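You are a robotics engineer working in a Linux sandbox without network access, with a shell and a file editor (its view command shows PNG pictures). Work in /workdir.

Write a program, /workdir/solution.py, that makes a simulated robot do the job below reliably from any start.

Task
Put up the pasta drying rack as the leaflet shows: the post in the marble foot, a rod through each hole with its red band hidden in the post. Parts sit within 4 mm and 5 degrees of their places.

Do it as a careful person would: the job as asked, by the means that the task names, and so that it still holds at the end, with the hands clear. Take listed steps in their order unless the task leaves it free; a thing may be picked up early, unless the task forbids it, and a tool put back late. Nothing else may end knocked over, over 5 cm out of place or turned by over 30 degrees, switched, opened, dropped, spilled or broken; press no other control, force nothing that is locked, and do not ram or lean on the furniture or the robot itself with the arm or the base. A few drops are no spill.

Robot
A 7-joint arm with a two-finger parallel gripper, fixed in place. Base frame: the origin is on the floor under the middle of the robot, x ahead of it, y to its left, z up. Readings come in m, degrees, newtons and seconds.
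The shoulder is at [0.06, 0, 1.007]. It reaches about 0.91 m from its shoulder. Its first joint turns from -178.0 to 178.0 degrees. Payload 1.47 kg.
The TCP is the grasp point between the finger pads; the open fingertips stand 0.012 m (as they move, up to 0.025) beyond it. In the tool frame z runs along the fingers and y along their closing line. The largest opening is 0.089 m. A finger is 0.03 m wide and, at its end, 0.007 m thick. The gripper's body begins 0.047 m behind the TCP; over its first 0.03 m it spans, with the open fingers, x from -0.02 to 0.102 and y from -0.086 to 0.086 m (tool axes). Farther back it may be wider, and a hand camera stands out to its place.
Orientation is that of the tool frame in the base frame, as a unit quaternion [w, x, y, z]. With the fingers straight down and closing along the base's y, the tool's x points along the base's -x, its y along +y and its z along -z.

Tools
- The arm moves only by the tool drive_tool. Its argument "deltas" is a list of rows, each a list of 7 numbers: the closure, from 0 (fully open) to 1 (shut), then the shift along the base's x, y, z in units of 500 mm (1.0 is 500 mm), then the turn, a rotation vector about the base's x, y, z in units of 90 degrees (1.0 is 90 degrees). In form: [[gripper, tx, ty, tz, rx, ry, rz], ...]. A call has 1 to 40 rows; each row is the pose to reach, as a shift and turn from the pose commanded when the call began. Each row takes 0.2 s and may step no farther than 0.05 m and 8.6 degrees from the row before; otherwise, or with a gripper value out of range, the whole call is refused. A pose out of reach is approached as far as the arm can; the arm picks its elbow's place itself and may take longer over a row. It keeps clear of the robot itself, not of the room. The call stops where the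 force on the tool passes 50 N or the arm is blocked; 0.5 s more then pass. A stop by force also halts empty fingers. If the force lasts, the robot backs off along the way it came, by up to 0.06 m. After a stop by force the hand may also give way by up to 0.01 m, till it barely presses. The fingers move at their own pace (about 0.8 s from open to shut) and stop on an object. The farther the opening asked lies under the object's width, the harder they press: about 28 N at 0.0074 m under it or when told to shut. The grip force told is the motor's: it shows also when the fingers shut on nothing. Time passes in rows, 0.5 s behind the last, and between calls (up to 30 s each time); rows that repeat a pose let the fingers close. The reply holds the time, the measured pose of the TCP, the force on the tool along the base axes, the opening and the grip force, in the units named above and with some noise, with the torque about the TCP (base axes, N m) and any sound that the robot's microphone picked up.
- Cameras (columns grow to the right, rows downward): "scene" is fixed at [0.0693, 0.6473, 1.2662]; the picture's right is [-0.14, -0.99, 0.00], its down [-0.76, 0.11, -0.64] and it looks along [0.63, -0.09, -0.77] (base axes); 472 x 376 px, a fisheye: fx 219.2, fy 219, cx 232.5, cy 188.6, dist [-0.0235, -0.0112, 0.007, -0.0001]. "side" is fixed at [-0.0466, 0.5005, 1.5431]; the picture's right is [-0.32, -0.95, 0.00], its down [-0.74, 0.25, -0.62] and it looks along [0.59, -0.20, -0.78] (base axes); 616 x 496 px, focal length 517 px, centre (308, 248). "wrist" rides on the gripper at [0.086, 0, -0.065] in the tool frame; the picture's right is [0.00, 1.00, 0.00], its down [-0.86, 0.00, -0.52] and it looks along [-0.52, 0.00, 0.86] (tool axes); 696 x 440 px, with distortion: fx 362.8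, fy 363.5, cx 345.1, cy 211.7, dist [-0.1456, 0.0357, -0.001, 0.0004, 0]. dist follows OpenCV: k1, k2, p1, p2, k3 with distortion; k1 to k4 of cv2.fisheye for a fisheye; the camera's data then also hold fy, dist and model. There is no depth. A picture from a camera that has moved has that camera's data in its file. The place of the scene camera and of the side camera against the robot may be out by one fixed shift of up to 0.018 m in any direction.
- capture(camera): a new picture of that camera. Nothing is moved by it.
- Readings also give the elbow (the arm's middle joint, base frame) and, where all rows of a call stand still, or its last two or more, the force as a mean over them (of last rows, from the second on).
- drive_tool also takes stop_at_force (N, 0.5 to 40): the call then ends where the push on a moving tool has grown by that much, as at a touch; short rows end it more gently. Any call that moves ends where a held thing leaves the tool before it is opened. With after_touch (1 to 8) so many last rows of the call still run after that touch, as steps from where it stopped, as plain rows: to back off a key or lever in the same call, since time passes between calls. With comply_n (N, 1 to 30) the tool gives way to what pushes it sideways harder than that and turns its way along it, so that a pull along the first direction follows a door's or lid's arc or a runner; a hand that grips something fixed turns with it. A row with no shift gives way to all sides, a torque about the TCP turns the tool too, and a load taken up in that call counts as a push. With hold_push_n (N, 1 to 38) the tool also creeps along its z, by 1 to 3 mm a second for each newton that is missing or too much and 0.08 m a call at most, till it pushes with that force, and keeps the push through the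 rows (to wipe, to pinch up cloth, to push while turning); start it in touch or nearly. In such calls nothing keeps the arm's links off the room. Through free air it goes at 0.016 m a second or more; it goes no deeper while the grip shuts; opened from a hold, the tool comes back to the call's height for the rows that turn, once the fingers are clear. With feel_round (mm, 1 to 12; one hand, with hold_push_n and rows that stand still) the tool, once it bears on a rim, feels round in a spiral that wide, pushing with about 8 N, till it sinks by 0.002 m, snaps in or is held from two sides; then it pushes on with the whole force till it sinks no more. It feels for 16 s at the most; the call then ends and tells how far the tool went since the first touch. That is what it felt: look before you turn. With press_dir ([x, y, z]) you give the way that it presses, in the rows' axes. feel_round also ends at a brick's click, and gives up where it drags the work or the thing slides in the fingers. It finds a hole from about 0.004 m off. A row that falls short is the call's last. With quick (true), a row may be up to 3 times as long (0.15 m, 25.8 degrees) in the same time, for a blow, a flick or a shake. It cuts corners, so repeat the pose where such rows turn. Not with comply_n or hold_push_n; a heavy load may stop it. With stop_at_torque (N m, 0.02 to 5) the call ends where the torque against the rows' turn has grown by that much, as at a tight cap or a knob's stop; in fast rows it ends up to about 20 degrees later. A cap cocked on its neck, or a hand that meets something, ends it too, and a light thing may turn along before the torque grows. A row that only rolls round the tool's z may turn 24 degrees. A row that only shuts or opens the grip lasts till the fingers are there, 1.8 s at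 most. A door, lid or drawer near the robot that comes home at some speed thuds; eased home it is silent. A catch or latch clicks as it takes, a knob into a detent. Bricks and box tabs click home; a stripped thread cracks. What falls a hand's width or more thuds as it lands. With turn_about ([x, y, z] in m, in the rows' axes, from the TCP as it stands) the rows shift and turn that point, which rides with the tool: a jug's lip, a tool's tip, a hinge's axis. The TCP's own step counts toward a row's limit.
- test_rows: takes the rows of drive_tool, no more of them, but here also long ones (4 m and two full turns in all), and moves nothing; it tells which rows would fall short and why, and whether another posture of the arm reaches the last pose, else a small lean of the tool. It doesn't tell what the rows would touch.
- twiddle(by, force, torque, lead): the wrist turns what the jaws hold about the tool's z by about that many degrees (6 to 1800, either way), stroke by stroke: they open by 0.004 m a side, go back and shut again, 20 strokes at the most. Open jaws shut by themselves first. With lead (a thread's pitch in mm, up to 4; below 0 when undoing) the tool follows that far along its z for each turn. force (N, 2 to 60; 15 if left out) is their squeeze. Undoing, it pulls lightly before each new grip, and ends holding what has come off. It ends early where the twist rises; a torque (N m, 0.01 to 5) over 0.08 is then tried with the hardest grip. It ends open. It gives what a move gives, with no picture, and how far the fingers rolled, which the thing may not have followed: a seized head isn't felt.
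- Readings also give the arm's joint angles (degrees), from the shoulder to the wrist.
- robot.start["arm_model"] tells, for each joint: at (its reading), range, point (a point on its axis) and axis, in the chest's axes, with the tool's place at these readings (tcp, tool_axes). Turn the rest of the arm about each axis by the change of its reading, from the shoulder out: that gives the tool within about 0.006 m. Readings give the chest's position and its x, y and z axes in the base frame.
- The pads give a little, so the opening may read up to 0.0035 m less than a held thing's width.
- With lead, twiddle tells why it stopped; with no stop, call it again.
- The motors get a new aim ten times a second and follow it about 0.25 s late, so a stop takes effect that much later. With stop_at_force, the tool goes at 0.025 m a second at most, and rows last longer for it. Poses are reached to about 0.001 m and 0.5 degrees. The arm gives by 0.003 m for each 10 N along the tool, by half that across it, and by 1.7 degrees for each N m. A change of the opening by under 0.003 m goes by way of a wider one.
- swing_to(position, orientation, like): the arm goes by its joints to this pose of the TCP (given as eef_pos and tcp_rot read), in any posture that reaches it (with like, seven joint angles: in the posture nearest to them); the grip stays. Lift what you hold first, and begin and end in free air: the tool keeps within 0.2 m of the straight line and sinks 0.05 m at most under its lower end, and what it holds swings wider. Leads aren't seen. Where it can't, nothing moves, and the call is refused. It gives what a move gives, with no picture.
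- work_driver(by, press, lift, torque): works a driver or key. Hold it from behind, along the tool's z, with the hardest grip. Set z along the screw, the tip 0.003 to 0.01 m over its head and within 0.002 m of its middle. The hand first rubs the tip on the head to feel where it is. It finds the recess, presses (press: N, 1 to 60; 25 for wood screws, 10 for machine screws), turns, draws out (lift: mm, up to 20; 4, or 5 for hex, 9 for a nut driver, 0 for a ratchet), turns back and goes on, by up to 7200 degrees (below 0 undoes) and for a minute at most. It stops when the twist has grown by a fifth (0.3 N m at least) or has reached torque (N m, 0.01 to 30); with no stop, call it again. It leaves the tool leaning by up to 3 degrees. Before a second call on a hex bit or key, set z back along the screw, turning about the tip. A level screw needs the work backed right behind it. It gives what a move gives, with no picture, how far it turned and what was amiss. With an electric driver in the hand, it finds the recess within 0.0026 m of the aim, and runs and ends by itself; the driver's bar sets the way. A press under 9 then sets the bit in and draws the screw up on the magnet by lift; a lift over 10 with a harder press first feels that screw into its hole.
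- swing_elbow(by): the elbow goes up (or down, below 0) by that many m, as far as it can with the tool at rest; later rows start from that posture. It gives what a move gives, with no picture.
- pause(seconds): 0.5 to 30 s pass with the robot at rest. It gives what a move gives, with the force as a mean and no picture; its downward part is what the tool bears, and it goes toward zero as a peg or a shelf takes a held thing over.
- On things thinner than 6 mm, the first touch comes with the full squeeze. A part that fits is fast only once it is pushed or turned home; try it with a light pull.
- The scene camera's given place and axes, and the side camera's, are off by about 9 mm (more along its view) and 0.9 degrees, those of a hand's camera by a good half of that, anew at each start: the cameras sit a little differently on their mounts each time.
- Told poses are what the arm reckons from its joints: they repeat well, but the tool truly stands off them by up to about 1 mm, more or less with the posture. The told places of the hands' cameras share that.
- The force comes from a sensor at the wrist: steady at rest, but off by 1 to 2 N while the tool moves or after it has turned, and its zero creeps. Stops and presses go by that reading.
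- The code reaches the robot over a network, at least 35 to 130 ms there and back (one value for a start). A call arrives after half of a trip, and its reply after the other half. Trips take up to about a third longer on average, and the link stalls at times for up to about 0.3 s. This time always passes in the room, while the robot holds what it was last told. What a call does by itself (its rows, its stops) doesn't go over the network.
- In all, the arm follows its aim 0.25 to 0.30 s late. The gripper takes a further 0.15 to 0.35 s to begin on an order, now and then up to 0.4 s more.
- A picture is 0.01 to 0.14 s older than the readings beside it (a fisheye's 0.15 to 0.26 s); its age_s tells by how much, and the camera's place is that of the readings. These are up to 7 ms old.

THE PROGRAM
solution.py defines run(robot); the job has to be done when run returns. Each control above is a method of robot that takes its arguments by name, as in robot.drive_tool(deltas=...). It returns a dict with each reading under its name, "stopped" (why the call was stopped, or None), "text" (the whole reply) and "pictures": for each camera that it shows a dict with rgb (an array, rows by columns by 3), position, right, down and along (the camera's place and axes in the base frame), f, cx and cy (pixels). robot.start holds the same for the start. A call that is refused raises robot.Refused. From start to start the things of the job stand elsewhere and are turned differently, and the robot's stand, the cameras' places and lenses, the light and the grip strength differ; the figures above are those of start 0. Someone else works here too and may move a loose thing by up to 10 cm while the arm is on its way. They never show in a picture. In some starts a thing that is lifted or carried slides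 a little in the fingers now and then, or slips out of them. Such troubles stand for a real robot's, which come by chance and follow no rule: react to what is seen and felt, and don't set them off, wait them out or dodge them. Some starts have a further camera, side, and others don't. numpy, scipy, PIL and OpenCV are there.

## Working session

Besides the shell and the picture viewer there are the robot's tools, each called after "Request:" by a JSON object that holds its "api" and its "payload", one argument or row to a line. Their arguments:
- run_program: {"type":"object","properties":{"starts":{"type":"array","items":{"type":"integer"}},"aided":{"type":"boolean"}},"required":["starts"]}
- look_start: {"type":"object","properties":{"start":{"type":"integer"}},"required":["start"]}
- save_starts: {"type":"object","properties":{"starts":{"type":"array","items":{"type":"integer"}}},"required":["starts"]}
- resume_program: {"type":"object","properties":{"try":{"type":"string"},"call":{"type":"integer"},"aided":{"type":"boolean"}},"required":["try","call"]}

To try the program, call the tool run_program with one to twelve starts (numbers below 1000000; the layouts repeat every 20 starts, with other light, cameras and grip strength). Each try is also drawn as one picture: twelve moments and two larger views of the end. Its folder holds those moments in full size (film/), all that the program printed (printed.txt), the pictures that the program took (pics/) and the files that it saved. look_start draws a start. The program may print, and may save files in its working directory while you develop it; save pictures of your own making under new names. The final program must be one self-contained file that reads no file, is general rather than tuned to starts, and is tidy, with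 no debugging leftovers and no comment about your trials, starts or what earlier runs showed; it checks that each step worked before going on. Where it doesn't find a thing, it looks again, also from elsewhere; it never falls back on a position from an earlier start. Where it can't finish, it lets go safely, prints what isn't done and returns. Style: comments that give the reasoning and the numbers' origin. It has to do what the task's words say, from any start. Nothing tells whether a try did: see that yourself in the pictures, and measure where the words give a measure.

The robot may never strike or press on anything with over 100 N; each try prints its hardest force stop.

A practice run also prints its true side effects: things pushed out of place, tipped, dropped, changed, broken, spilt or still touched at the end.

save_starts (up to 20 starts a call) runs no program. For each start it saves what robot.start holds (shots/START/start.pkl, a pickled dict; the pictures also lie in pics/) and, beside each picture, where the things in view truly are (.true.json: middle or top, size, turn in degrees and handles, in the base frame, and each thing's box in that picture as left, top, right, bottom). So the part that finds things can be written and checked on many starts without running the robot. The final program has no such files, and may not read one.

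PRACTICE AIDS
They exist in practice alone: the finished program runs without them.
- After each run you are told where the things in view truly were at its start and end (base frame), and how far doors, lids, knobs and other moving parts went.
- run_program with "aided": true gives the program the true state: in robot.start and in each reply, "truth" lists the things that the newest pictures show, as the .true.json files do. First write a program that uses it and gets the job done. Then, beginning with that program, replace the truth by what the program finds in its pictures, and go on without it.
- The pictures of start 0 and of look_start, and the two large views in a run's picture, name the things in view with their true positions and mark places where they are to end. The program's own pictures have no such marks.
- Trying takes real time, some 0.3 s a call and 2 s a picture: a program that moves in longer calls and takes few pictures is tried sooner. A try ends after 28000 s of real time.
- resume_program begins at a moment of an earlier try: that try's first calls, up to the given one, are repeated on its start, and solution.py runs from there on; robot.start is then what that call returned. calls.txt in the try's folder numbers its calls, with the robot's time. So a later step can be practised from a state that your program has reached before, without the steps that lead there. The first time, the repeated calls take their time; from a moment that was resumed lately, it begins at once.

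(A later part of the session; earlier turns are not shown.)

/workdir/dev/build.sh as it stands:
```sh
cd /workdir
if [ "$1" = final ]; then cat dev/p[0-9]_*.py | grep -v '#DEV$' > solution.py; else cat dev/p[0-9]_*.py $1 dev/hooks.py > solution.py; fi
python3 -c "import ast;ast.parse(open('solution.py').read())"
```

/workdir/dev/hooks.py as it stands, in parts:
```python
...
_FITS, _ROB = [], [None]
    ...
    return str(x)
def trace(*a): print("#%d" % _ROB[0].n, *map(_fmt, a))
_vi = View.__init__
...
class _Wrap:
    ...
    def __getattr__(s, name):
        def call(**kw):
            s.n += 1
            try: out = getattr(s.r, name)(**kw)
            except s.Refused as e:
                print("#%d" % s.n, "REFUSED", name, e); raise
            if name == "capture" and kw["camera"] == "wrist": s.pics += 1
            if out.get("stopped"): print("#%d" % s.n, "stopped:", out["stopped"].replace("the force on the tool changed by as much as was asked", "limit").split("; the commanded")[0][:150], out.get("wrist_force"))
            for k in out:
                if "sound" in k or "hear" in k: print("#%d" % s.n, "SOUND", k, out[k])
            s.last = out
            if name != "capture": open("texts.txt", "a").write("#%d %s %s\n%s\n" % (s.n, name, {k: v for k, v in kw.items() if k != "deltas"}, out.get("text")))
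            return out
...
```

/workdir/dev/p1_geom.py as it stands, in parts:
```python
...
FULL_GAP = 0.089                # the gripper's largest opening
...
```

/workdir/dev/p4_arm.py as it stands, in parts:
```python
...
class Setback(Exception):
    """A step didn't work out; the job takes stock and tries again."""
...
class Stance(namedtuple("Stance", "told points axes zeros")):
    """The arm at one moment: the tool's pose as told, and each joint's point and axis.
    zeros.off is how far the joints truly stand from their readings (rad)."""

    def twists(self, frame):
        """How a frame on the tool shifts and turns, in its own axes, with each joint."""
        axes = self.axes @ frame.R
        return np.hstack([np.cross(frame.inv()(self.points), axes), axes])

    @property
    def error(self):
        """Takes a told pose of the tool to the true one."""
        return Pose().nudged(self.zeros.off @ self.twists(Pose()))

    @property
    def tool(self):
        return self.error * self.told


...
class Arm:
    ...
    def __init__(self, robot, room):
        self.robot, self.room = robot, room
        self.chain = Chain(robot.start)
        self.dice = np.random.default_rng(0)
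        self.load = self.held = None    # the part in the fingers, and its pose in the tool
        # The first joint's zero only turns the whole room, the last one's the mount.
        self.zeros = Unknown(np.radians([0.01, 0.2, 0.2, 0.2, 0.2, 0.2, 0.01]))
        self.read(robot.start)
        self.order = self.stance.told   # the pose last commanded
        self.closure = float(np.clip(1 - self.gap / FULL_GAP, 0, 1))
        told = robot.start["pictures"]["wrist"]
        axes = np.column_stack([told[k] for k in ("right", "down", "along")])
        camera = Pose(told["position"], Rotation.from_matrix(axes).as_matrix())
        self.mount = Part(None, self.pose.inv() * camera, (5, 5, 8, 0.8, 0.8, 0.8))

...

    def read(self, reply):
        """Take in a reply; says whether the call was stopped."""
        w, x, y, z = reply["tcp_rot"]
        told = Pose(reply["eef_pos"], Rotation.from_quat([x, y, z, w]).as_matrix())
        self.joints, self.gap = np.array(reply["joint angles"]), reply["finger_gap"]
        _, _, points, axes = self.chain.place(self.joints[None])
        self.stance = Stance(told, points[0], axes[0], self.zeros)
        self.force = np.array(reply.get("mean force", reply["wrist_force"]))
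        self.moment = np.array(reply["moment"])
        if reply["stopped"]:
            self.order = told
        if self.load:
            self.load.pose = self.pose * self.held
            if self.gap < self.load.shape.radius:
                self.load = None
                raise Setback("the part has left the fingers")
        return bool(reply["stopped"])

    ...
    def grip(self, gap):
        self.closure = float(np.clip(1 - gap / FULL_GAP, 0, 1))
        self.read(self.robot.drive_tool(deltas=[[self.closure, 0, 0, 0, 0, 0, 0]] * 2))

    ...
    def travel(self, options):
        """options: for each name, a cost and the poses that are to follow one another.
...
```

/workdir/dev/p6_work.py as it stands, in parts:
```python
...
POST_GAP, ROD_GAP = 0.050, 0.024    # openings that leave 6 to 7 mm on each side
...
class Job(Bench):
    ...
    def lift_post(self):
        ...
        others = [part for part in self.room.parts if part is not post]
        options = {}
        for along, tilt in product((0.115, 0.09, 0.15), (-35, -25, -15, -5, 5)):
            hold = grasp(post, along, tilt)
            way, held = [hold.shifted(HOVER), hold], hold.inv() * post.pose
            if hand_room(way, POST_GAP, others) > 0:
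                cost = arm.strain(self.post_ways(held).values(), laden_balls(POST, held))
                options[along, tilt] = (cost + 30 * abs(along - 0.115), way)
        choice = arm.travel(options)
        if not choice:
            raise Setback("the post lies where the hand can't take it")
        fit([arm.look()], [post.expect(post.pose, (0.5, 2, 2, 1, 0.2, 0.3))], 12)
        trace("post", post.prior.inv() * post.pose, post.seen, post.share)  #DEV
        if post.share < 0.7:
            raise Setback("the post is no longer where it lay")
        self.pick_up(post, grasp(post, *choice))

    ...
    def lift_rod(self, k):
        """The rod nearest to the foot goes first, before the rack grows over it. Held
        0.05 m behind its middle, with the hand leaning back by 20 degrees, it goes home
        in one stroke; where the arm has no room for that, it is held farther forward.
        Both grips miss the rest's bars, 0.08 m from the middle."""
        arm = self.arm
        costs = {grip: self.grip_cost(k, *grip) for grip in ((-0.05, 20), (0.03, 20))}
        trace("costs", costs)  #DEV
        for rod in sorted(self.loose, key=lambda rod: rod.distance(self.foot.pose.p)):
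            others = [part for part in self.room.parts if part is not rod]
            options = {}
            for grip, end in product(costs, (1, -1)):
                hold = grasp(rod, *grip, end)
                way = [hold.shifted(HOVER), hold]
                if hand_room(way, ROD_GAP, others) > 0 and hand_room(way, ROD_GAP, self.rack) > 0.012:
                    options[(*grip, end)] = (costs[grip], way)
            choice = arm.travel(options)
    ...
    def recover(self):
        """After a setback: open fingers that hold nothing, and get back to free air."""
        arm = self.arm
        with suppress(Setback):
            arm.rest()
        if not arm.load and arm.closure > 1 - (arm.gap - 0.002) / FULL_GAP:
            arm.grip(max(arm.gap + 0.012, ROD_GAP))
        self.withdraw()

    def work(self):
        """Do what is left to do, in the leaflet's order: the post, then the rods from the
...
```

```bash
cd /workdir && python3 - <<'E'
s=open('dev/p4_arm.py').read()
s=s.replace("        self.closure = float(np.clip(1 - self.gap / FULL_GAP, 0, 1))\n","        self.opening = FULL_GAP         # and the opening\n")
s=s.replace("""        self.closure = float(np.clip(1 - gap / FULL_GAP, 0, 1))
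""","""        self.opening = gap
""")
s=s.replace('''    def read(self, reply):''','''    @property
    def closure(self):
        return float(np.clip(1 - self.opening / FULL_GAP, 0, 1))

    def read(self, reply):''')
open('dev/p4_arm.py','w').write(s)
s=open('dev/p6_work.py').read()
s=s.replace("arm.closure > 1 - (arm.gap - 0.002) / FULL_GAP","arm.opening < ROD_GAP")
s=s.replace('''        choice = arm.travel(options)
        if not choice:
            raise Setback("the post lies''','''        arm.grip(POST_GAP)
        choice = arm.travel(options)
        if not choice:
            raise Setback("the post lies''')
s=s.replace('''        trace("costs", costs)  #DEV
''','''        trace("costs", list(costs.values()))  #DEV
        arm.grip(ROD_GAP)
''')
s=s.replace('''        choice = arm.travel(options)
        if not choice:
            raise Setback("the hand can't get at''','''        arm.grip(ROD_GAP)
        choice = arm.travel(options)
        if not choice:
            raise Setback("the hand can't get at''')
open('dev/p6_work.py','w').write(s)
s=open('dev/p4_arm.py').read()
s=s.replace("""        self.opening = gap
        self.read(self.robot.drive_tool(deltas=[[self.closure, 0, 0, 0, 0, 0, 0]] * 2))""","""        if gap != self.opening:
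            self.opening = gap
            self.read(self.robot.drive_tool(deltas=[[self.closure, 0, 0, 0, 0, 0, 0]] * 2))""")
open('dev/p4_arm.py','w').write(s)
s=open('dev/hooks.py').read()
s=s.replace('''def trace(*a): print("#%d" % _ROB[0].n, *map(_fmt, a))''','''_print = print
def _log(*a):
    with open("trace.txt", "a") as f: _print(*a, file=f)
def print(*a): _print("#%d" % _ROB[0].n, *a); _log("#%d" % _ROB[0].n, "!!", *a)
def trace(*a): _log("#%d" % _ROB[0].n, *map(_fmt, a))''')
s=s.replace('''print("#%d" % s.n, "stopped:"''','''_log("#%d" % s.n, "stopped:"''').replace('''print("#%d" % s.n, "REFUSED"''','''_log("#%d" % s.n, "REFUSED"''').replace('''print("#%d" % s.n, "SOUND"''','''_log("#%d" % s.n, "SOUND"''')
open('dev/hooks.py','w').write(s)
E
sh dev/build.sh
```

```text
(no output)
```

Request:
{"api": "run_program", "payload": {
  "starts": [2,16,0,5]
}}

```text
start 2: the program ran to its end; ended at 609 s after 321 calls; force stops 0; side effects: dt rod0 is still touched; picture: runs/007_start2/film.png
truly, at the start (base frame, m): rack post middle [0.462, -0.345, 0.758], turned -90.0 degrees; drying rod middle [0.48, 0.304, 0.758], turned -115.0 degrees; drying rod middle [0.461, 0.263, 0.758], turned -115.0 degrees; drying rod middle [0.441, 0.222, 0.758], turned -115.0 degrees; drying rod middle [0.422, 0.181, 0.758], turned -115.0 degrees; drying rod middle [0.401, -0.139, 0.758], turned -81.0 degrees; drying rod middle [0.408, -0.183, 0.758], turned -81.0 degrees; drying rod middle [0.415, -0.227, 0.758], turned -81.0 degrees; drying rod middle [0.422, -0.272, 0.758], turned -81.0 degrees; marble foot middle [0.515, 0.01, 0.756], turned -90.0 degrees; rod rest middle [0.412, -0.206, 0.748], turned -81.0 degrees; leaflet middle [0.77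, 0.002, 0.873], turned -100.0 degrees; rod rest middle [0.451, 0.241, 0.748], turned -115.0 degrees
truly, at the end (base frame, m): rack post middle [0.401, 0.027, 0.889], turned 103.0 degrees; drying rod middle [0.377, 0.232, 1.06], turned 149.0 degrees; drying rod middle [0.402, 0.028, 0.952], turned -76.0 degrees; drying rod middle [0.402, 0.027, 0.914], turned -123.0 degrees; drying rod middle [0.402, 0.028, 0.876], turned -167.0 degrees; drying rod middle [0.402, 0.027, 0.895], turned -144.0 degrees; drying rod middle [0.402, 0.028, 0.933], turned -99.0 degrees; drying rod middle [0.401, 0.028, 0.971], turned -54.0 degrees; drying rod middle [0.423, -0.272, 0.758], turned -81.0 degrees; rod rest middle [0.451, 0.242, 0.748], turned -115.0 degrees; marble foot middle [0.401, 0.028, 0.756], turned -77.0 degrees
#88 Setback: no clear way to the hole.
#180 Setback: the rod didn't go through its hole.
#183 Setback: the part has left the fingers.
#318 Setback: the rod didn't go through its hole.
#321 Not done: hole 7 has no rod; hole 8 has no rod.
#321 real 918 cpu 44 pics 49

start 16: the program ran to its end; ended at 513 s after 269 calls; force stops 0; side effects: dt rod0 is still touched; dt rod1 does not stay where it was left; dt rod5 does not stay where it was left; dt rod6 does not stay where it was left; dt rod3 does not stay where it was left; dt rod2 does not stay where it was left; picture: runs/007_start16/film.png
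truly, at the start (base frame, m): rack post middle [0.412, -0.395, 0.758], turned -90.0 degrees; drying rod middle [0.375, 0.259, 0.758], turned -68.0 degrees; drying rod middle [0.392, 0.217, 0.758], turned -68.0 degrees; drying rod middle [0.409, 0.175, 0.758], turned -68.0 degrees; drying rod middle [0.426, 0.134, 0.758], turned -68.0 degrees; drying rod middle [0.393, -0.192, 0.758], turned -92.0 degrees; drying rod middle [0.391, -0.237, 0.758], turned -92.0 degrees; drying rod middle [0.39, -0.282, 0.758], turned -92.0 degrees; drying rod middle [0.388, -0.327, 0.758], turned -92.0 degrees; rod rest middle [0.401, 0.195, 0.748], turned -68.0 degrees; marble foot middle [0.465, -0.04, 0.756], turned -90.0 degrees
truly, at the end (base frame, m): rack post middle [0.277, 0.143, 0.967], turned -115.0 degrees; drying rod middle [0.345, 0.164, 1.114], turned 97.0 degrees; drying rod middle [0.374, 0.138, 0.965], turned -79.0 degrees; drying rod middle [0.316, 0.156, 0.985], turned 20.0 degrees; drying rod middle [0.286, 0.191, 0.929], turned 116.0 degrees; drying rod middle [0.525, 0.209, 0.759], turned 87.0 degrees; drying rod middle [0.293, 0.188, 0.962], turned -17.0 degrees; drying rod middle [0.333, 0.161, 0.993], turned -98.0 degrees; drying rod middle [0.41, 0.152, 0.923], turned 89.0 degrees; rod rest middle [0.401, 0.195, 0.748], turned -68.0 degrees
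#248 Setback: the rod didn't go through its hole.
#260 Setback: the post doesn't stand where it should.
#264 Setback: no clear way to the socket.
#268 Setback: no clear way to the socket.
#269 Not done: the post isn't in the foot; hole 1 has no rod; hole 2 has no rod; hole 3 has no rod; hole 4 has no rod; hole 5 has no rod; hole 6 has no rod; hole 7 has no rod; hole 8 has no rod.
#269 real 810 cpu 30 pics 46

start 0: the program ran to its end; ended at 410 s after 205 calls; force stops 0; side effects: dt rod1 is still touched; picture: runs/007_start0/film.png
truly, at the start (base frame, m): rack post middle [0.748, 0.118, 0.758], turned -45.0 degrees; drying rod middle [0.331, 0.612, 0.758], turned -58.0 degrees; drying rod middle [0.355, 0.573, 0.758], turned -58.0 degrees; drying rod middle [0.379, 0.535, 0.758], turned -58.0 degrees; drying rod middle [0.403, 0.497, 0.758], turned -58.0 degrees; drying rod middle [0.673, 0.321, 0.758], turned -44.0 degrees; drying rod middle [0.706, 0.29, 0.758], turned -44.0 degrees; drying rod middle [0.739, 0.259, 0.758], turned -44.0 degrees; drying rod middle [0.771, 0.228, 0.758], turned -44.0 degrees; rod rest middle [0.368, 0.553, 0.748], turned -58.0 degrees
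truly, at the end (base frame, m): rack post middle [0.358, 0.492, 0.787], turned -19.0 degrees; drying rod middle [0.334, 0.613, 0.758], turned -57.0 degrees; drying rod middle [0.28, 0.399, 1.097], turned -21.0 degrees; drying rod middle [0.369, 0.495, 0.785], turned 71.0 degrees; drying rod middle [0.36, 0.478, 0.792], turned 112.0 degrees; drying rod middle [0.673, 0.321, 0.758], turned -43.0 degrees; drying rod middle [0.369, 0.515, 0.782], turned 34.0 degrees; drying rod middle [0.739, 0.259, 0.758], turned -43.0 degrees; drying rod middle [0.771, 0.228, 0.758], turned -43.0 degrees; marble foot middle [0.431, 0.349, 0.756], turned -38.0 degrees
#48 Setback: no clear way to a place to look from.
#103 Setback: the rod didn't go through its hole.
#198 Setback: the rod didn't go through its hole.
#204 Setback: no clear way to the socket.
#205 Not done: the post isn't in the foot; hole 1 has no rod; hole 2 has no rod; hole 3 has no rod; hole 4 has no rod; hole 5 has no rod; hole 6 has no rod; hole 7 has no rod; hole 8 has no rod.
#205 real 620 cpu 23 pics 34

start 5: the program ran to its end; ended at 234 s after 134 calls; force stops 0; side effects: dt rod3 is still touched; picture: runs/007_start5/film.png
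truly, at the start (base frame, m): rack post middle [0.606, 0.118, 0.758], turned -45.0 degrees; drying rod middle [0.222, 0.676, 0.758], turned -49.0 degrees; drying rod middle [0.251, 0.642, 0.758], turned -49.0 degrees; drying rod middle [0.281, 0.609, 0.758], turned -49.0 degrees; drying rod middle [0.311, 0.575, 0.758], turned -49.0 degrees; drying rod middle [0.461, 0.269, 0.758], turned -44.0 degrees; drying rod middle [0.494, 0.238, 0.758], turned -44.0 degrees; drying rod middle [0.526, 0.207, 0.758], turned -44.0 degrees; drying rod middle [0.558, 0.175, 0.758], turned -44.0 degrees
truly, at the end (base frame, m): rack post middle [0.392, 0.407, 0.889], turned -45.0 degrees; drying rod middle [0.222, 0.676, 0.758], turned -49.0 degrees; drying rod middle [0.251, 0.643, 0.758], turned -49.0 degrees; drying rod middle [0.281, 0.609, 0.758], turned -49.0 degrees; drying rod middle [0.209, 0.384, 0.952], turned -104.0 degrees; drying rod middle [0.386, 0.413, 0.876], turned 46.0 degrees; drying rod middle [0.494, 0.238, 0.758], turned -44.0 degrees; drying rod middle [0.526, 0.207, 0.758], turned -44.0 degrees; drying rod middle [0.558, 0.175, 0.758], turned -44.0 degrees; marble foot middle [0.392, 0.407, 0.756], turned -45.0 degrees; rod rest middle [0.267, 0.625, 0.748], turned -49.0 degrees; rod rest middle [0.511, 0.221, 0.748], turned -44.0 degrees; leaflet middle [0.616, 0.504, 0.873], turned -47.0 degrees
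#32 Setback: the part has left the fingers.
#105 Setback: the rod didn't go through its hole.
#120 Setback: the part in the fingers isn't seen clearly.
#133 Setback: the part in the fingers isn't seen clearly.
#134 Not done: rod 1 is 9 mm off its middle; hole 2 has no rod; hole 3 has no rod; hole 4 has no rod; hole 5 has no rod; hole 6 has no rod; hole 7 has no rod; hole 8 has no rod.
#134 real 397 cpu 21 pics 30
```

```bash
cd /workdir; cat > dev/tr.sh <<'E'
# tr.sh RUN from to
awk -v a=$2 -v b=$3 '{n=substr($1,2)+0; if(n>=a&&n<=b) print}' /workdir/runs/$1*/trace.txt | cut -c1-170
E
sh dev/tr.sh 007_start16 60 270 | grep -v 'travel\|costs'
```

```text
#62 rod <0.3 0.4 -0.9 | 0.11 -0.02 0.00> 67 1
#69 held <0.4 -0.1 -0.2 | 0.11 -0.25 -0.00> 63 0.9683 0.0115
#69 post <0.1 0.0 -0.1 | 0.02 -0.06 0.07> 136 0.9706
#72 in <0.2 -0.0 -0.3 | -0.08 -0.18 0.26> [0.7999 -0.2002 0.0014]
#77 post <0.8 -0.1 -0.3 | 0.01 0.02 0.23> [466.2 -39.58 771.7] 156 0.891
#77    sits 0 [0.8838 1.485 0.1652] 0.2261 61 1
#81 rod <0.1 -0.2 0.4 | 0.02 0.05 -0.00> 67 1
#87 held <0.2 -0.0 0.0 | -0.27 -0.19 0.00> 63 0.9524 0.0115
#87 post <0.1 -0.4 0.3 | 0.04 0.02 0.03> 136 0.9559
#90 in <0.5 0.3 -0.2 | -0.06 0.06 -0.10> [0.1 0.3404 0.29]
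#95 post <-0.3 0.0 -0.1 | -0.11 -0.01 0.10> [466 -40.01 771.9] 154 0.8766
#95    sits 1 [0.648 1.429 1.091] 0.1569 61 0.9344
#99 rod <0.4 0.4 0.1 | 0.07 -0.01 -0.00> 67 1
#106 held <0.2 -0.2 -1.1 | -0.22 -0.37 0.00> 63 1 0.0115
#106 post <0.8 0.3 0.7 | 0.12 0.06 0.01> 135 0.9111
#109 in <-0.1 0.3 0.6 | -0.09 0.26 -0.06> [0.0994 0.4928 -0.2175]
#115 post <-0.4 -0.7 -1.5 | -0.08 -0.10 -0.08> [466.4 -40.43 771.1] 147 0.8844
#115    sits 2 [0.6246 0.7787 1.387] 0.0854 60 0.9333
#119 level <0.0 -0.0 -1.4 | -0.11 -0.03 0.08> [0.5 0.2113 -0.0731]
#120 in <-0.3 0.6 -0.3 | -0.12 -0.14 0.04> [0.3996 -0.2856 -0.2806]
#125 post <-0.1 0.8 -0.1 | 0.00 0.10 0.23> [466.2 -39.63 771] 146 0.9041
#125    sits 2 [0.405 0.636 -0.1931] -0.1197 61 0.9016
#129 rod <0.1 -0.1 0.1 | -0.01 0.01 -0.00> 51 1
#135 held <0.5 0.3 -0.3 | -0.13 -0.43 0.00> 44 0.9091 0.0115
#135 post <-0.5 -0.3 1.0 | 0.20 -0.10 0.08> 118 0.9576
#138 in <0.4 0.4 -70.1 | 0.01 -0.23 -0.15> [-0.4008 0.3517 -0.0754]
#143 post <0.6 -0.3 -0.3 | -0.16 -0.11 0.20> [466.3 -40.2 771.8] 136 0.8603
#143    sits 3 [-1.749 1.379 68.82] 2.3 67 0.9254
#147 level <0.0 0.4 -69.0 | -0.13 0.11 0.01> [0.1004 -0.3523 0.0762]
#148 in <0.1 0.2 0.4 | -0.11 0.11 0.03> [-0.2002 0.3157 0.0171]
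#153 post <0.2 -0.0 -0.4 | -0.03 0.01 -0.07> [466.5 -40.23 771.4] 136 0.875
#153    sits 3 [0.3122 0.8049 -0.1332] 0.1377 61 0.9016
#156 rod <0.3 0.6 -0.0 | 0.08 -0.03 -0.00> 51 1
#163 held <0.5 -0.3 -0.1 | -0.05 -0.06 0.00> 44 0.9545 0.0115
#163 post <-0.6 0.6 0.3 | 0.17 -0.04 -0.12> 115 0.9304
#166 in <0.2 0.1 -70.1 | 0.06 -0.01 0.19> [0.2 0.0004 -0.0006]
#171 post <0.4 0.2 -0.2 | -0.01 0.10 -0.45> [466.3 -39.42 771.6] 84 0.9643
#171    sits 4 [-1.625 -1.38 69.18] 1.896 67 0.9104
#175 level <-0.3 0.1 -68.9 | -0.04 0.09 0.20> [-0.1002 -0.0016 -0.1999]
#176 in <0.1 -0.2 -0.1 | -0.02 0.09 0.23> [-0.1994 -0.0976 0.4009]
#181 post <-0.2 -0.1 0.1 | 0.04 0.04 -0.30> [466.1 -39.57 771.7] 86 0.9535
#181    sits 4 [0.4743 -0.6503 0.6381] 0.128 61 0.9016
#184 rod <0.1 0.2 0.2 | -0.05 0.05 -0.00> 67 1
#191 held <0.4 0.1 0.1 | 0.12 -0.17 0.00> 63 0.8889 0.0115
#191 post <0.2 -0.2 0.0 | -0.14 -0.08 0.13> 136 0.8897
#194 in <0.8 -0.1 0.5 | 0.05 0.06 0.16> [-0.8 0.0919 -0.0398]
#199 post <0.1 0.5 -0.8 | -0.06 -0.00 -0.18> [466.3 -39.24 771] 97 0.8969
#199    sits 5 [1.395 1.847 1.072] 0.0526 61 0.9344
#202 rod <0.1 0.8 -0.9 | 0.11 -0.06 0.00> 67 1
#209 held <0.2 -0.5 -0.4 | 0.04 -0.34 -0.00> 63 0.9524 0.0115
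#209 post <-0.6 -0.8 0.7 | 0.19 -0.02 -0.13> 116 0.8879
#212 in <0.3 0.0 0.2 | 0.24 -0.17 0.27> [0.2985 -0.0699 -0.496]
#217 post <0.8 0.2 0.2 | -0.04 0.09 -0.09> [466.5 -39.84 771.9] 64 0.9531
#217    sits 6 [0.7313 -0.8573 -1.965] -0.1528 60 0.9
#221 level <0.3 0.6 2.0 | -0.10 0.19 -0.22> [-0.0989 -0.9195 0.0683]
#222 in <0.2 0.8 -0.2 | -0.10 0.19 -0.22> [0.2998 0.0712 -0.071]
#227 post <-0.1 0.0 -0.2 | -0.01 -0.01 0.00> [466.4 -39.79 771.6] 58 0.9138
#227    sits 6 [0.5792 -0.683 0.295] -0.1689 61 0.918
#230 rod <0.5 0.7 0.2 | 0.05 -0.01 -0.00> 67 1
#236 held <0.1 0.1 -0.3 | -0.11 -0.22 0.00> 63 0.9841 0.0115
#236 post <0.1 -0.4 -0.0 | 0.05 -0.03 0.01> 97 0.9175
#239 stopped: stopped in row 21: limit [0.4, 1.7, 1.5]
#239 binds <1.5 -0.1 -67.0 | 0.08 -0.27 0.27> [1.495 0.2857 -1.727] [0.0001 0.0515 0.0323]
#241 stopped: stopped in row 3: limit [0.5, 1.6, 2.8]
#241 binds <1.7 0.2 -66.1 | 0.21 -0.08 0.11> [2.795 0.155 -1.677] [-0.0501 -0.0015 -0.0222]
#243 stopped: stopped in row 3: limit [0.2, 2.0, 2.2]
#243 binds <2.2 0.3 -64.5 | 0.02 -0.37 -0.08> [2.195 0.5859 -1.929] [-0.0701 -0.0554 -0.0229]
#245 stopped: stopped in row 3: limit [0.8, 2.1, 2.7]
#245 binds <2.5 0.7 -63.5 | -0.06 -0.14 0.07> [2.694 0.0707 -2.253] [-0.0902 0.0531 -0.0751]
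#247 stopped: stopped in row 3: limit [-0.2, -0.1, -0.2]
#247 binds <1.5 -0.4 -61.0 | 0.12 -0.07 0.13> [-0.1995 0.146 0.1699] [-0.01 -0.0223 0.0016]
#248 stuck <2.2 1.1 -60.7 | -0.07 0.29 -0.35>
#248 !! Setback: the rod didn't go through its hole.
#250 stopped: stopped in row 11: limit [-0.3, 0.2, 0.5]
#260 post <-1.3 0.8 -1.0 | -0.07 -0.18 -0.10> [463.1 -36.1 770.9] 146 0.0753
#260 !! Setback: the post doesn't stand where it should.
#264 !! Setback: no clear way to the socket.
#268 !! Setback: no clear way to the socket.
#269 !! Not done: the post isn't in the foot; hole 1 has no rod; hole 2 has no rod; hole 3 has no rod; hole 4 has no rod; hole 5 has no rod; hole 6 has no rod; hole 7 has
#269 !! real 810 cpu 30 pics 46
```

View /workdir/runs/007_start16/film.png

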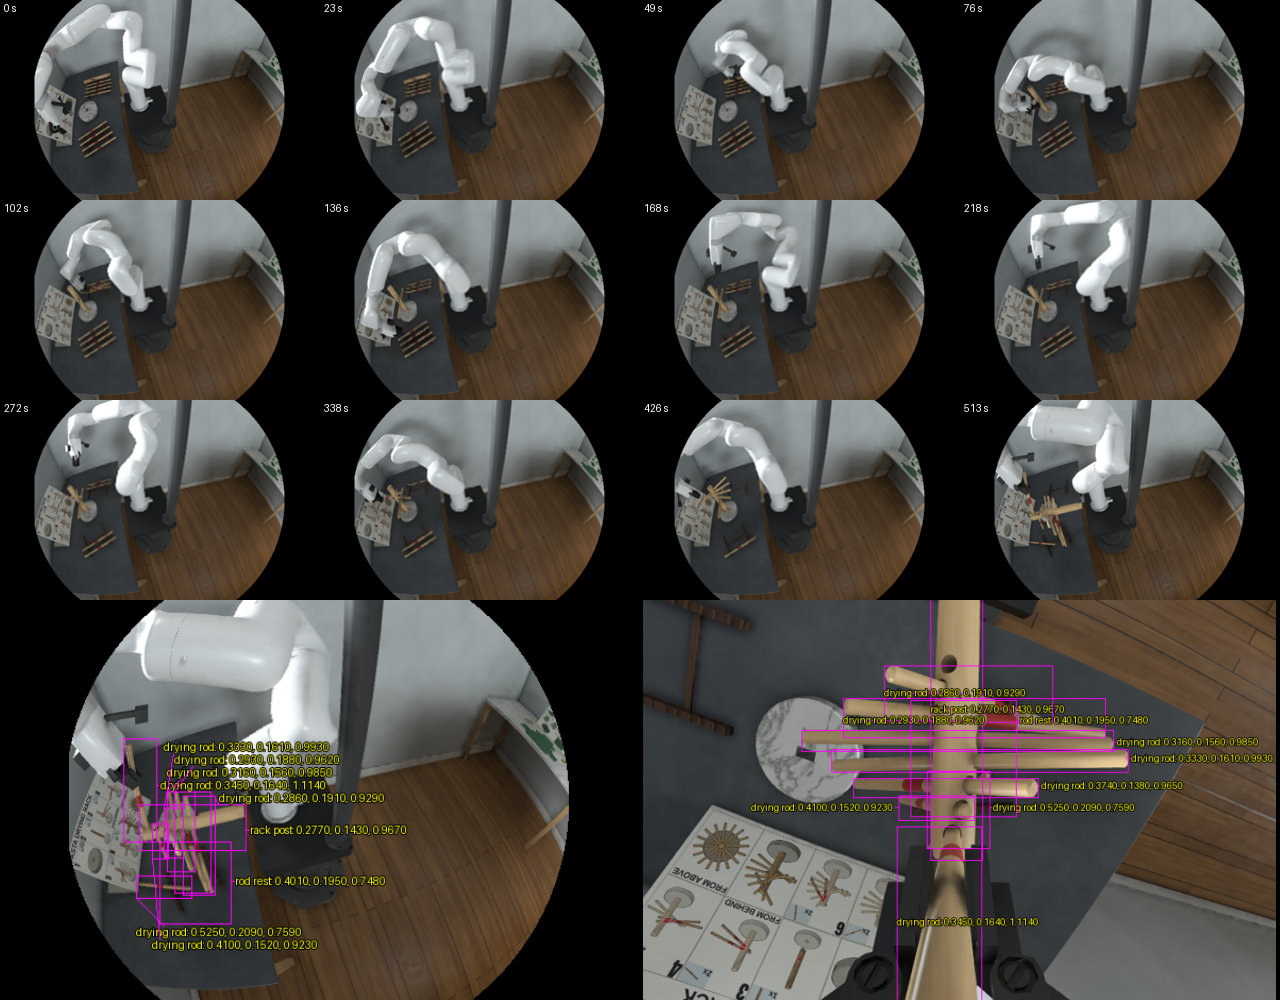

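```bash
cd /workdir
sh dev/tr.sh 007_start2 20 330 | grep -v 'costs\|travel\| rod <\| post <.* 0\.[89][0-9]*$' | cut -c1-140; sh dev/tr.sh 007_start2 76 90 | grep travel
```

```text
#25 mount <-2.1 -6.1 -8.0 | -0.19 0.18 0.75> [0 -0.05 0.03 -0.11 -0.19 -0.16 0] <516.0 10.1 771.7 | -0.00 0.00 0.20> [1 0.98 0.98 0.96 0.97 
#28 post [0.4628 -0.3456 0.7582] 0.9749
#32 post <-0.1 -0.1 -0.3 | 0.02 0.12 0.06> 113 1
#39 held <0.4 0.1 -0.1 | -0.00 -0.11 -0.02> 55 0.9636 0.0348
#41 stopped: stopped in row 20: limit [-0.1, 0.1, -0.1]
#43 stopped: stopped in row 4: limit [0.4, -0.8, 0.5]
#46 stopped: stopped in row 16: limit [0.1, -0.8, 0.3]
#46 touch 0.0016 sunk 0.0238 [0.1 -0.8 0.3]
#66 held <0.9 0.3 -1.2 | -0.23 -0.06 0.00> 62 0.9194 0.0115
#69 in <-0.0 0.3 1.0 | 0.01 0.17 -0.07> [0.0999 0.4024 0.3976]
#74    sits 0 [0.2184 1.508 0.7744] 0.1093 61 1
#82 REFUSED swing_to it found no way there; nothing moved
#84 REFUSED swing_to it found no way there; nothing moved
#85 REFUSED swing_to it found no way there; nothing moved
#86 REFUSED swing_to it found no way there; nothing moved
#87 REFUSED swing_to it found no way there; nothing moved
#88 REFUSED swing_to it found no way there; nothing moved
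#88 !! Setback: no clear way to the hole.
#90 REFUSED swing_to it found no way there; nothing moved
#91 REFUSED swing_to it found no way there; nothing moved
#92 REFUSED swing_to it found no way there; nothing moved
#94 REFUSED swing_to it found no way there; nothing moved
#106    sits 0 [1.194 1.082 1.216] 0.2086 98 0.7755
#106    sits 1 [-3.909 0.959 69.29] -2.617 79 0.2658
#106    sits 2 [-4.862 -0.8909 -107] 2.943 92 0.25
#106    sits 3 [-5.992 -0.2051 124] -4.255 107 0.2804
#106    sits 4 [-0.0166 -0.3529 -2.727] 1.552 81 0.2593
#106    sits 5 [-3.784 0.5182 -127.8] 2.81 58 0.1724
#106    sits 6 [-3.806 0.1408 -140.2] 0.3922 56 0.1964
#106    sits 7 [-4.685 -0.3389 -109.3] 1.568 64 0.1406
#109 held <0.6 -0.5 -1.6 | -0.24 -0.19 -0.00> 62 0.9194 0.0115
#112 in <-0.2 0.3 0.5 | -0.13 -0.09 -0.07> [0.099 0.3153 -0.0281]
#117    sits 1 [0.4122 0.3565 1.466] 0.1639 60 0.9
#121 level <0.0 0.0 1.5 | -0.16 0.05 -0.09> [-0.2997 -0.0408 -0.0923]
#122 in <0.3 0.5 0.1 | -0.10 0.04 -0.10> [0.1011 -0.4064 0.0682]
#127    sits 1 [0.5796 1.564 0.198] 0.2537 61 0.9016
#137 held <0.5 0.3 -0.8 | -0.12 -0.13 -0.00> 62 1 0.0115
#140 in <-0.5 0.6 0.3 | -0.09 -0.14 0.13> [1.1 -0.0736 -0.3537]
#146    sits 2 [0.1136 0.9372 1.281] 0.2048 61 0.9672
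#150 level <0.0 0.0 -1.3 | 0.23 -0.15 -0.11> [0.2991 -0.2867 -0.4224]
#151 in <-0.2 -0.5 -0.0 | 0.23 -0.15 -0.11> [-0.2002 -0.1411 0.0013]
#156    sits 2 [0.6092 0.8383 -0.0514] 0.1052 61 0.9344
#163 REFUSED swing_to it found no way there; nothing moved
#164 REFUSED swing_to it found no way there; nothing moved
#168 held <0.5 -0.2 -1.5 | -0.16 -0.04 0.00> 62 0.9677 0.0115
#171 stopped: stopped in row 33: limit [-0.8, 0.5, 1.9]
#171 binds <0.9 0.9 -17.0 | -0.12 0.12 -0.03> [1.898 -0.159 -0.9337] [-0.01 -0.0148 -0.0168]
#173 stopped: stopped in row 3: limit [-2.2, 0.1, 2.6]
#173 binds <0.9 -0.4 -16.1 | -0.13 0.01 -0.05> [2.594 0.7391 -2.082] [0.0102 -0.0355 0.0611]
#175 stopped: stopped in row 3: limit [-2.5, 0.5, 3.4]
#175 binds <0.9 -0.3 -15.2 | 0.24 -0.13 -0.03> [3.393 0.4828 -2.513] [-0.0499 -0.1058 -0.0319]
#177 stopped: stopped in row 2: limit [-0.2, 0.2, -0.2]
#177 binds <0.6 0.4 -15.2 | 0.13 -0.14 -0.01> [-0.2004 -0.1106 -0.26] [-0.0101 0.026 -0.011]
#179 stopped: stopped in row 4: limit [-0.3, 0.2, -1.2]
#179 binds <0.9 0.3 -1.3 | -0.07 -0.17 0.14> [-1.201 -0.0751 -0.3504] [0.0002 -0.1077 -0.0005]
#180 stuck <0.8 0.2 -1.8 | 0.01 -0.01 0.04>
#180 !! Setback: the rod didn't go through its hole.
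#183 stopped: stopped in row 11: the held thing left the tool [-0.1, 0.1, -0.3]
#183 !! Setback: the part has left the fingers.
#196    sits 0 [-1.401 -0.1075 12.05] 0.9725 107 0.9065
#196    sits 1 [-0.3078 -0.0161 8.855] 0.1473 90 0.9111
#196    sits 2 [-0.2873 -0.0114 0.1818] -0.2904 92 0.8587
#196    sits 3 [-2.097 -2.112 -64.88] 1.847 115 0.9043
#196    sits 4 [0.8354 1.19 89.08] -2.315 129 0.2558
#196    sits 5 [-1.168 -0.2613 59.01] -1.902 90 0.3111
#196    sits 6 [-3.121 0.1339 117.9] -4.668 99 0.2121
#196    sits 7 [-2.842 1.177 107.4] -0.5278 74 0.2297
#199 survey <402.3 27.9 771.9 | 0.00 0.00 -0.00> <673.2 -4.9 740.0 | 0.00 0.00 -7.95> 4 [0.4025 0.0273 0.8892]
#202    sits 0 [0.1964 0.9197 12.46] 0.3463 54 1
#206 level <0.6 0.2 -12.6 | -0.13 0.11 -0.00> [-0.0996 -0.1947 0.0467]
#207 in <0.3 0.0 -0.1 | 0.03 0.11 -0.04> [-0.2996 -0.3155 -0.0268]
#212    sits 0 [0.0384 0.5033 0.3593] -0.0102 52 0.9808
#215    sits 1 [0.6173 0.8427 8.598] 0.3442 56 0.9643
#219 level <0.1 -0.3 -8.9 | 0.02 -0.05 -0.05> [0.2995 -0.1995 -0.1025]
#220 in <0.1 -0.2 -0.2 | 0.02 -0.05 -0.05> [-0.1006 0.0208 -0.1394]
#225    sits 1 [0.8252 0.6943 0.3633] 0.0095 50 0.96
#228    sits 3 [-0.72 -1.415 -64.71] 2.002 67 0.9104
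#233 level <-0.9 -0.0 64.2 | 0.04 -0.21 -0.04> [-0.3988 0.0558 0.3127]
#234 in <-1.2 -0.3 0.4 | 0.01 -0.31 -0.16> [-0.2003 -0.0984 -0.0141]
#239    sits 3 [0.6219 1.037 0.641] 0.1353 61 0.9344
#249 held <0.4 -0.7 -0.1 | -0.39 -0.27 0.00> 45 0.9778 0.0115
#252 in <1.5 -0.3 -70.9 | -0.15 -0.68 0.36> [1.899 0.1287 -1.577]
#257    sits 4 [-1.837 -1.538 76.09] 1.928 67 0.8806
#261 level <-0.2 0.0 -76.3 | 0.05 -0.04 0.07> [-0.1993 -0.1681 -0.2684]
#262 in <0.5 0.6 -0.2 | 0.07 -0.04 0.08> [-0.4998 -0.0985 0.023]
#267    sits 4 [0.3208 -1.424 0.0715] -0.0156 61 0.8689
#278 held <0.3 0.8 -0.4 | -0.24 -0.09 -0.00> 62 0.9677 0.0115
#281 in <2.0 -0.3 -1.7 | -0.17 -0.43 -0.06> [2.497 0.2244 -2.26]
#286    sits 5 [-0.0628 -1.133 9.732] -0.0863 67 0.7761
#290 level <0.0 -0.0 -9.7 | -0.06 -0.15 -0.07> [0.3009 -0.4037 0.2941]
#291 in <-0.5 0.2 -0.0 | -0.05 -0.15 -0.07> [0.2022 -0.5726 -0.4486]
#296    sits 5 [0.0821 -1.08 -0.2545] 0.0718 61 0.8361
#306 held <0.4 -0.0 -1.2 | -0.17 -0.06 0.00> 62 0.9032 0.0115
#309 stopped: stopped in row 10: limit [0.6, 1.1, 0.9]
#309 binds <0.3 -0.3 -112.9 | 0.13 -0.45 0.09> [0.8994 0.0658 -1.252] [-0.03 -0.0034 -0.0137]
#311 stopped: stopped in row 3: limit [1.2, 1.3, 0.2]
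#311 binds <1.0 0.4 -112.0 | 0.16 0.02 -0.04> [0.2011 -0.3449 -1.735] [0.0507 -0.1643 -0.0185]
#313 stopped: stopped in row 3: limit [1.3, 1.3, 0.8]
#313 binds <1.1 0.1 -110.9 | -0.12 0.21 -0.10> [0.8014 -0.4276 -1.787] [0.0207 -0.1658 -0.0545]
#315 stopped: stopped in row 3: limit [1.1, 2.2, 0.5]
#315 binds <1.2 -0.6 -110.3 | -0.21 0.38 -0.04> [0.4985 0.2112 -2.451] [-0.0097 -0.0636 0.008]
#317 stopped: stopped in row 3: limit [0.8, 2.2, 1.4]
#317 binds <2.2 -0.6 -109.2 | 0.17 -0.19 0.34> [1.397 0.4711 -2.295] [-0.0596 -0.0808 -0.0024]
#318 stuck <1.4 -0.3 -109.9 | 0.14 0.21 -0.15>
#318 !! Setback: the rod didn't go through its hole.
#321 !! Not done: hole 7 has no rod; hole 8 has no rod.
#321 !! real 918 cpu 44 pics 49
#81 travel 0 0.27 [58 -29 -10 141 -23 78 -56] None
#81 travel 0 0.29 [33 -29 11 141 -13 74 -65] 3
#82 travel 0 0.34 [-97 33 150 140 -31 83 -46] None
#82 travel 0 0.38 [86 -34 -32 139 -33 85 -45] 3
#84 travel 0 0.38 [7 -35 32 142 -1 72 -77] 2
#85 travel 0 0.6 [-72 45 133 138 -43 95 -34] 3
#86 travel 0 0.69 [-17 -50 50 141 17 75 -96] 2
#87 travel 0 0.88 [112 -49 -49 137 -45 99 -31] 2
#89 travel [25 0] 0.63 [-62 -41 56 91 31 117 151] 2
#90 travel [25 0] 0.7 [110 -28 -55 93 -19 109 -151] 2
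```

```bash
cd /workdir && sh dev/tr.sh 007_start0 20 330 | grep -v 'costs\|travel\| rod <\| post <.* 0\.[89][0-9]*$' | cut -c1-140; sh dev/tr.sh 007_start0 44 50 | grep travel; echo;  sh dev/tr.sh 007_start5 20 330 | grep -v 'costs\|travel\| rod <\| post <.* 0\.[89][0-9]*$' | cut -c1-140; grep -ih 'sound\|heard\|click\|thud\|zero\|tare' runs/007*/texts.txt | sort | uniq -c | head
```

```text
#22 mount <3.5 0.3 -8.6 | -0.12 -0.34 0.07> [-0 0.11 -0.04 0.01 0.04 -0.01 0] <534.0 407.2 771.7 | -0.00 0.00 44.85> [1 0.91 0.95 0.96 0.94 
#25 post [0.7477 0.1184 0.7585] 1
#29 post <0.2 -0.3 -0.5 | -0.09 0.17 0.09> 130 1
#36 held <-1.6 -0.7 -0.2 | -0.01 -0.64 0.00> 61 0.8525 0.0348
#38 stopped: stopped in row 23: limit [0.0, 0.2, -0.1]
#43 stopped: stopped in row 17: limit [-0.3, 0.0, 0.4]
#43 touch 0.0041 sunk 0.0249 [-0.3 0 0.4]
#48 !! Setback: no clear way to a place to look from.
#58    sits 0 [-3.925 2.015 28.31] -1.141 122 0.3197
#58    sits 1 [0.4735 -0.0564 21.72] -0.7551 103 0.2524
#58    sits 2 [-5.59 -0.1997 -129.1] 1.328 65 0.3077
#58    sits 3 [-1.012 0.6912 6.769] 0.3569 126 0.2778
#58    sits 4 [0.7788 0.0281 -2.434] 1.257 114 0.3333
#58    sits 5 [-0.6863 -1.06 -1.711] -1.114 105 0.2095
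#58    sits 6 [-0.1721 -1.531 -31.06] 3.394 96 0.1771
#58    sits 7 [-2.415 0.0776 34.02] -1.126 103 0.1845
#61 survey <534.0 406.4 772.0 | -0.00 -0.00 -0.00> <667.1 544.8 740.0 | 0.00 0.00 46.52> 8 [0.5344 0.4072 0.8885]
#73 held <2.7 0.2 -4.5 | -0.14 -0.25 -0.00> 60 1 0.0116
#76 in <0.0 0.0 -4.3 | -0.13 -0.16 -0.12> [-0.4 0.2122 0.3535]
#81    sits 0 [0.8011 -1.195 3.681] -0.0841 64 0.9531
#85 level <0.0 -0.0 -3.7 | -0.13 -0.08 -0.10> [0.2999 0.071 -0.2122]
#86 in <0.2 0.3 0.0 | -0.29 -0.02 -0.18> [-0.1006 0.4948 -0.2122]
#91    sits 0 [1.225 -0.9727 -0.3633] -0.2119 61 0.9344
#101 held <-4.5 -0.4 -3.2 | -0.14 -5.85 -0.00> 57 1 0.0116
#103 stopped: stopped in row 10: limit [-0.7, 0.5, 0.1]
#103 stuck <0.4 -0.7 -144.3 | 0.15 -0.09 0.14>
#103 !! Setback: the rod didn't go through its hole.
#113 REFUSED swing_to it found no way there; nothing moved
#114 REFUSED swing_to it found no way there; nothing moved
#115 REFUSED swing_to it found no way there; nothing moved
#116 REFUSED swing_to it found no way there; nothing moved
#117 REFUSED swing_to it found no way there; nothing moved
#121 post <1.2 -1.5 0.4 | 0.03 0.05 0.41> [533.6 407 772.5] 328 0.7287
#121    sits 0 [1.51 0.3821 -1.671] 0.9994 96 0.8229
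#121    sits 1 [-1.153 0.3009 1.267] 1.122 92 0.2283
#121    sits 2 [-2.468 -0.3137 75.48] -1.782 107 0.243
#121    sits 3 [-3.353 1.149 -106] 2.757 125 0.248
#121    sits 4 [-3.135 -0.1066 -120.1] 2.234 60 0.0833
#121    sits 5 [-5.446 0.3986 115.7] -0.4374 59 0.2034
#121    sits 6 [-5.831 0.4958 111.9] -1.138 72 0.1389
#121    sits 7 [-4.503 0.3937 -100] 1.048 98 0.1939
#125 held <-3.2 0.0 -0.1 | -0.04 -3.11 -0.00> 56 1 0.0116
#128 in <-0.5 -0.4 0.2 | 0.06 -0.14 0.15> [-0.0002 0.3155 0.0215]
#134    sits 1 [0.0037 0.0096 -1.323] -0.1555 60 0.95
#139 level <-0.1 -0.3 1.1 | -0.17 -0.22 -0.01> [0.0001 0.0542 0.1306]
#140 in <0.1 -0.4 0.0 | -0.05 -0.10 -0.01> [-0.3003 -0.2609 0.1085]
#146    sits 1 [-0.4003 -0.1382 -0.1236] -0.4788 61 0.918
#156 held <2.2 -0.4 -4.8 | -0.12 -2.18 -0.00> 60 0.9833 0.0116
#159 in <-0.1 -0.1 -0.0 | 0.02 0.03 0.20> [0.2002 -0.0004 -0.3999]
#165    sits 2 [0.4205 -0.5686 -1.462] -0.1714 60 0.9167
#169 level <-0.0 0.0 1.5 | -0.25 -0.21 0.17> [0.6002 0.2999 0.1994]
#170 in <0.2 0.9 -0.1 | -0.25 -0.21 0.17> [0.3995 -0.2998 0.2012]
#175    sits 2 [0.7773 -0.757 0.9805] 0.2702 61 0.9016
#186 held <-2.2 0.1 -2.5 | -0.37 -3.66 0.00> 59 0.8644 0.0116
#189 stopped: stopped in row 27: limit [-1.7, -0.6, 1.2]
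#189 binds <1.3 -0.3 -40.0 | -0.06 -0.12 -0.17> [1.198 -0.1067 -1.801] [-0.0101 -0.0931 -0.0151]
#191 stopped: stopped in row 3: limit [-2.6, -1.0, 2.5]
#191 binds <1.3 -0.1 -38.9 | -0.06 -0.23 -0.03> [2.497 -0.0878 -2.788] [-0.01 -0.0223 -0.0015]
#193 stopped: stopped in row 3: limit [-1.5, -0.5, 2.4]
#193 binds <1.4 0.2 -38.3 | -0.02 -0.08 0.05> [2.398 -0.1221 -1.579] [-0.0301 -0.0693 -0.0359]
#195 stopped: stopped in row 3: limit [-1.8, -1.2, 1.5]
#195 binds <1.5 -0.2 -37.8 | 0.00 -0.06 0.17> [1.498 0.4074 -2.126] [-0.04 -0.0669 -0.0043]
#197 stopped: stopped in row 2: limit [-1.3, -0.6, 0.8]
#197 binds <1.5 0.1 -37.3 | -0.02 0.03 0.03> [0.7982 0.0486 -1.432] [-0.0101 -0.1746 -0.0025]
#198 stuck <1.8 0.7 -37.1 | -0.15 -0.21 0.10>
#198 !! Setback: the rod didn't go through its hole.
#200 stopped: stopped in row 35: limit [-1.7, 2.3, -3.1]
#204 !! Setback: no clear way to the socket.
#205 !! Not done: the post isn't in the foot; hole 1 has no rod; hole 2 has no rod; hole 3 has no rod; hole 4 has no rod; hole 5 has no rod;
#205 !! real 620 cpu 23 pics 34
#45 travel [25 0] 0.32 [19 -3 10 102 13 65 140] 1
#49 travel [25 15] 0.63 [38 -3 -9 86 3 91 143] 1

#22 mount <-1.7 -0.4 2.8 | -0.72 0.44 -0.33> [-0 0.01 0 0.02 -0.04 -0.02 -0] <392.7 406.5 771.7 | -0.00 0.00 44.72> [1 0.91 0.94 0.96 0.93 0
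#25 post [0.6061 0.1179 0.7583] 0.9766
#29 post <0.0 0.1 0.3 | -0.07 0.16 0.03> 110 1
#32 stopped: stopped in row 8: the held thing left the tool [0.5, 0.0, 0.4]
#32 !! Setback: the part has left the fingers.
#44 survey <392.6 405.9 771.9 | -0.00 0.00 44.87> <483.6 493.9 740.0 | 0.00 0.00 41.35> 8 [0.6092 0.1163 0.7566]
#47 post [0.6088 0.1168 0.7582] 0.994
#51 post <0.3 -0.4 0.3 | -0.18 0.19 0.01> 115 1
#58 held <-0.7 -0.3 0.3 | -0.04 0.13 0.02> 51 0.9608 0.0356
#60 stopped: stopped in row 21: limit [0.4, 0.9, 0.5]
#65 stopped: stopped in row 17: limit [-0.3, 0.5, 0.1]
#65 touch 0.0014 sunk 0.0234 [-0.3 0.5 0.1]
#68 REFUSED swing_to it found no way there; nothing moved
#86 held <1.3 0.0 -1.6 | 0.00 -0.28 0.00> 63 0.9841 0.0116
#89 in <-0.4 0.0 -0.1 | -0.15 -0.25 -0.11> [-0.1001 0.216 -0.2082]
#94    sits 0 [0.3907 -0.5587 -0.5328] 0.1087 61 0.9836
#103 held <0.7 -0.3 -0.8 | -0.24 -0.26 0.00> 45 0.9778 0.0116
#105 stopped: stopped in row 11: limit [0.1, 0.3, -0.4]
#105 stuck <0.4 -0.1 -140.7 | -0.03 0.17 -0.05>
#105 !! Setback: the rod didn't go through its hole.
#108 REFUSED swing_to it found no way there; nothing moved
#117    sits 0 [0.074 0.0409 0.2713] -0.2446 107 0.8598
#117    sits 1 [-4.093 0.1134 -136] 0.5567 29 0.3103
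#117    sits 2 [-4.514 -1.909 -125.9] 2.601 96 0.4271
#117    sits 3 [-3.748 0.1606 -108.2] -0.067 108 0.2963
#117    sits 4 [1.68 -0.5058 0.0692] 0.9713 95 0.3579
#117    sits 5 [-3.47 0.377 -113.3] 1.353 60 0.2667
#117    sits 6 [-1.623 0.1885 96.01] -1.673 66 0.2424
#117    sits 7 [-4.679 -0.0521 139.9] -2.64 46 0.1087
#120 held <-0.1 -0.3 0.9 | -1.67 -4.68 0.00> 44 0.2045 0.014
#120 !! Setback: the part in the fingers isn't seen clearly.
#130    sits 0 [-0.8181 -0.1062 8.787] 0.0283 116 0.9569
#130    sits 1 [-3.32 -0.3763 -50.06] 0.3723 73 0.2466
#130    sits 2 [-4.568 -0.5054 -57.98] 1.611 116 0.3707
#130    sits 3 [-5.376 0.5702 -131.9] 1.312 97 0.2577
#130    sits 4 [-1.095 0.2746 2.846] -0.9013 95 0.3158
#130    sits 5 [-3.54 -0.031 -112.8] 0.9619 60 0.2833
#130    sits 6 [-3.784 0.5632 98.17] -1.285 67 0.2836
#130    sits 7 [-3.269 -0.2312 140] -0.9103 48 0.125
#133 held <-0.5 -0.7 0.9 | -1.81 -4.61 -0.00> 49 0.2449 0.014
#133 !! Setback: the part in the fingers isn't seen clearly.
#134 !! Not done: rod 1 is 9 mm off its middle; hole 2 has no rod; hole 3 has no rod; hole 4 has no rod; hole 5 has no rod; hole 6 has no ro
#134 !! real 397 cpu 21 pics 30
```

```bash
cd /workdir; sh dev/tr.sh 007_start2 168 196 | grep post; python3 dev/fits.py 007_start5 3 0.9 103 117a 120 133 86; grep -A16 '^#10[4-7] ' runs/007_start5/texts.txt | grep -v 'chest\|elbow\|joints allow' | head -60
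```

```text
#168 post <0.6 0.9 1.0 | 0.09 0.13 0.06> 141 0.9007
#196 post <-1.3 -1.0 -0.7 | -0.06 -0.29 0.61> [402.8 27.14 772.2] 233 0.8627
#104 drive_tool {}
time_s: 177.5
eef_pos: [0.27, 0.4612, 0.9117]
tcp_rot: [0.17, 0.201, 0.964, -0.037]
wrist_force: [-2.1, -1.7, 1.4]
moment: [0.26, -0.24, 0.13]
finger_gap: 0.0116
grip_force: 23.3
joint angles: [73.2, 12.1, 0.1, 112.4, -23.0, 60.3, -70.8]
#105 drive_tool {'stop_at_force': 3}
time_s: 180.7
eef_pos: [0.2873, 0.4534, 0.9124]
tcp_rot: [0.17, 0.201, 0.964, -0.038]
wrist_force: [0.1, 0.3, -0.4]
moment: [-0.07, 0.0, -0.04]
finger_gap: 0.0116
grip_force: 22.7
joint angles: [71.7, 11.7, -0.5, 113.0, -23.2, 59.5, -72.6]
stopped in row 11: the force on the tool changed by as much as was asked; the commanded pose now lies on the row's line, as far along as the tool got
#106 pause {'seconds': 0.5}
time_s: 181.8
eef_pos: [0.2868, 0.4535, 0.9116]
tcp_rot: [0.17, 0.201, 0.964, -0.037]
wrist_force: [0.0, 0.2, 0.1]
mean force: [-0.27, 0.15, -0.16]
moment: [-0.05, 0.01, -0.04]
finger_gap: 0.0116
grip_force: 22.9
joint angles: [71.7, 11.7, -0.5, 113.1, -23.3, 59.4, -72.5]
#107 drive_tool {'stop_at_force': 12}
time_s: 187.6
eef_pos: [0.2296, 0.3782, 0.962]
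tcp_rot: [0.166, 0.201, 0.965, -0.036]
wrist_force: [-0.1, -0.1, 0.0]
moment: [0.02, 0.0, 0.0]
finger_gap: 0.0116
grip_force: 22.8
joint angles: [72.9, -7.9, 2.6, 127.4, -20.9, 65.4, -71.3]
#109 swing_to {'position': [0.14318666631349686, 0.5456239950685489, 1.1472317802788163], 'orientation': [0.05924284025955578, -0.22179238463192816, 0.9731954344879937, 0.013750283233035817], 'like': [86.29621493683936, 14.985853917403027, -2.9343480530509516, 69.41174244399838, -5.169354407590933, 91.87125755660847, -122.52844044224818]}
time_s: 190.0
eef_pos: [0.1427, 0.5459, 1.1472]
tcp_rot: [0.059, -0.219, 0.974, 0.015]
```

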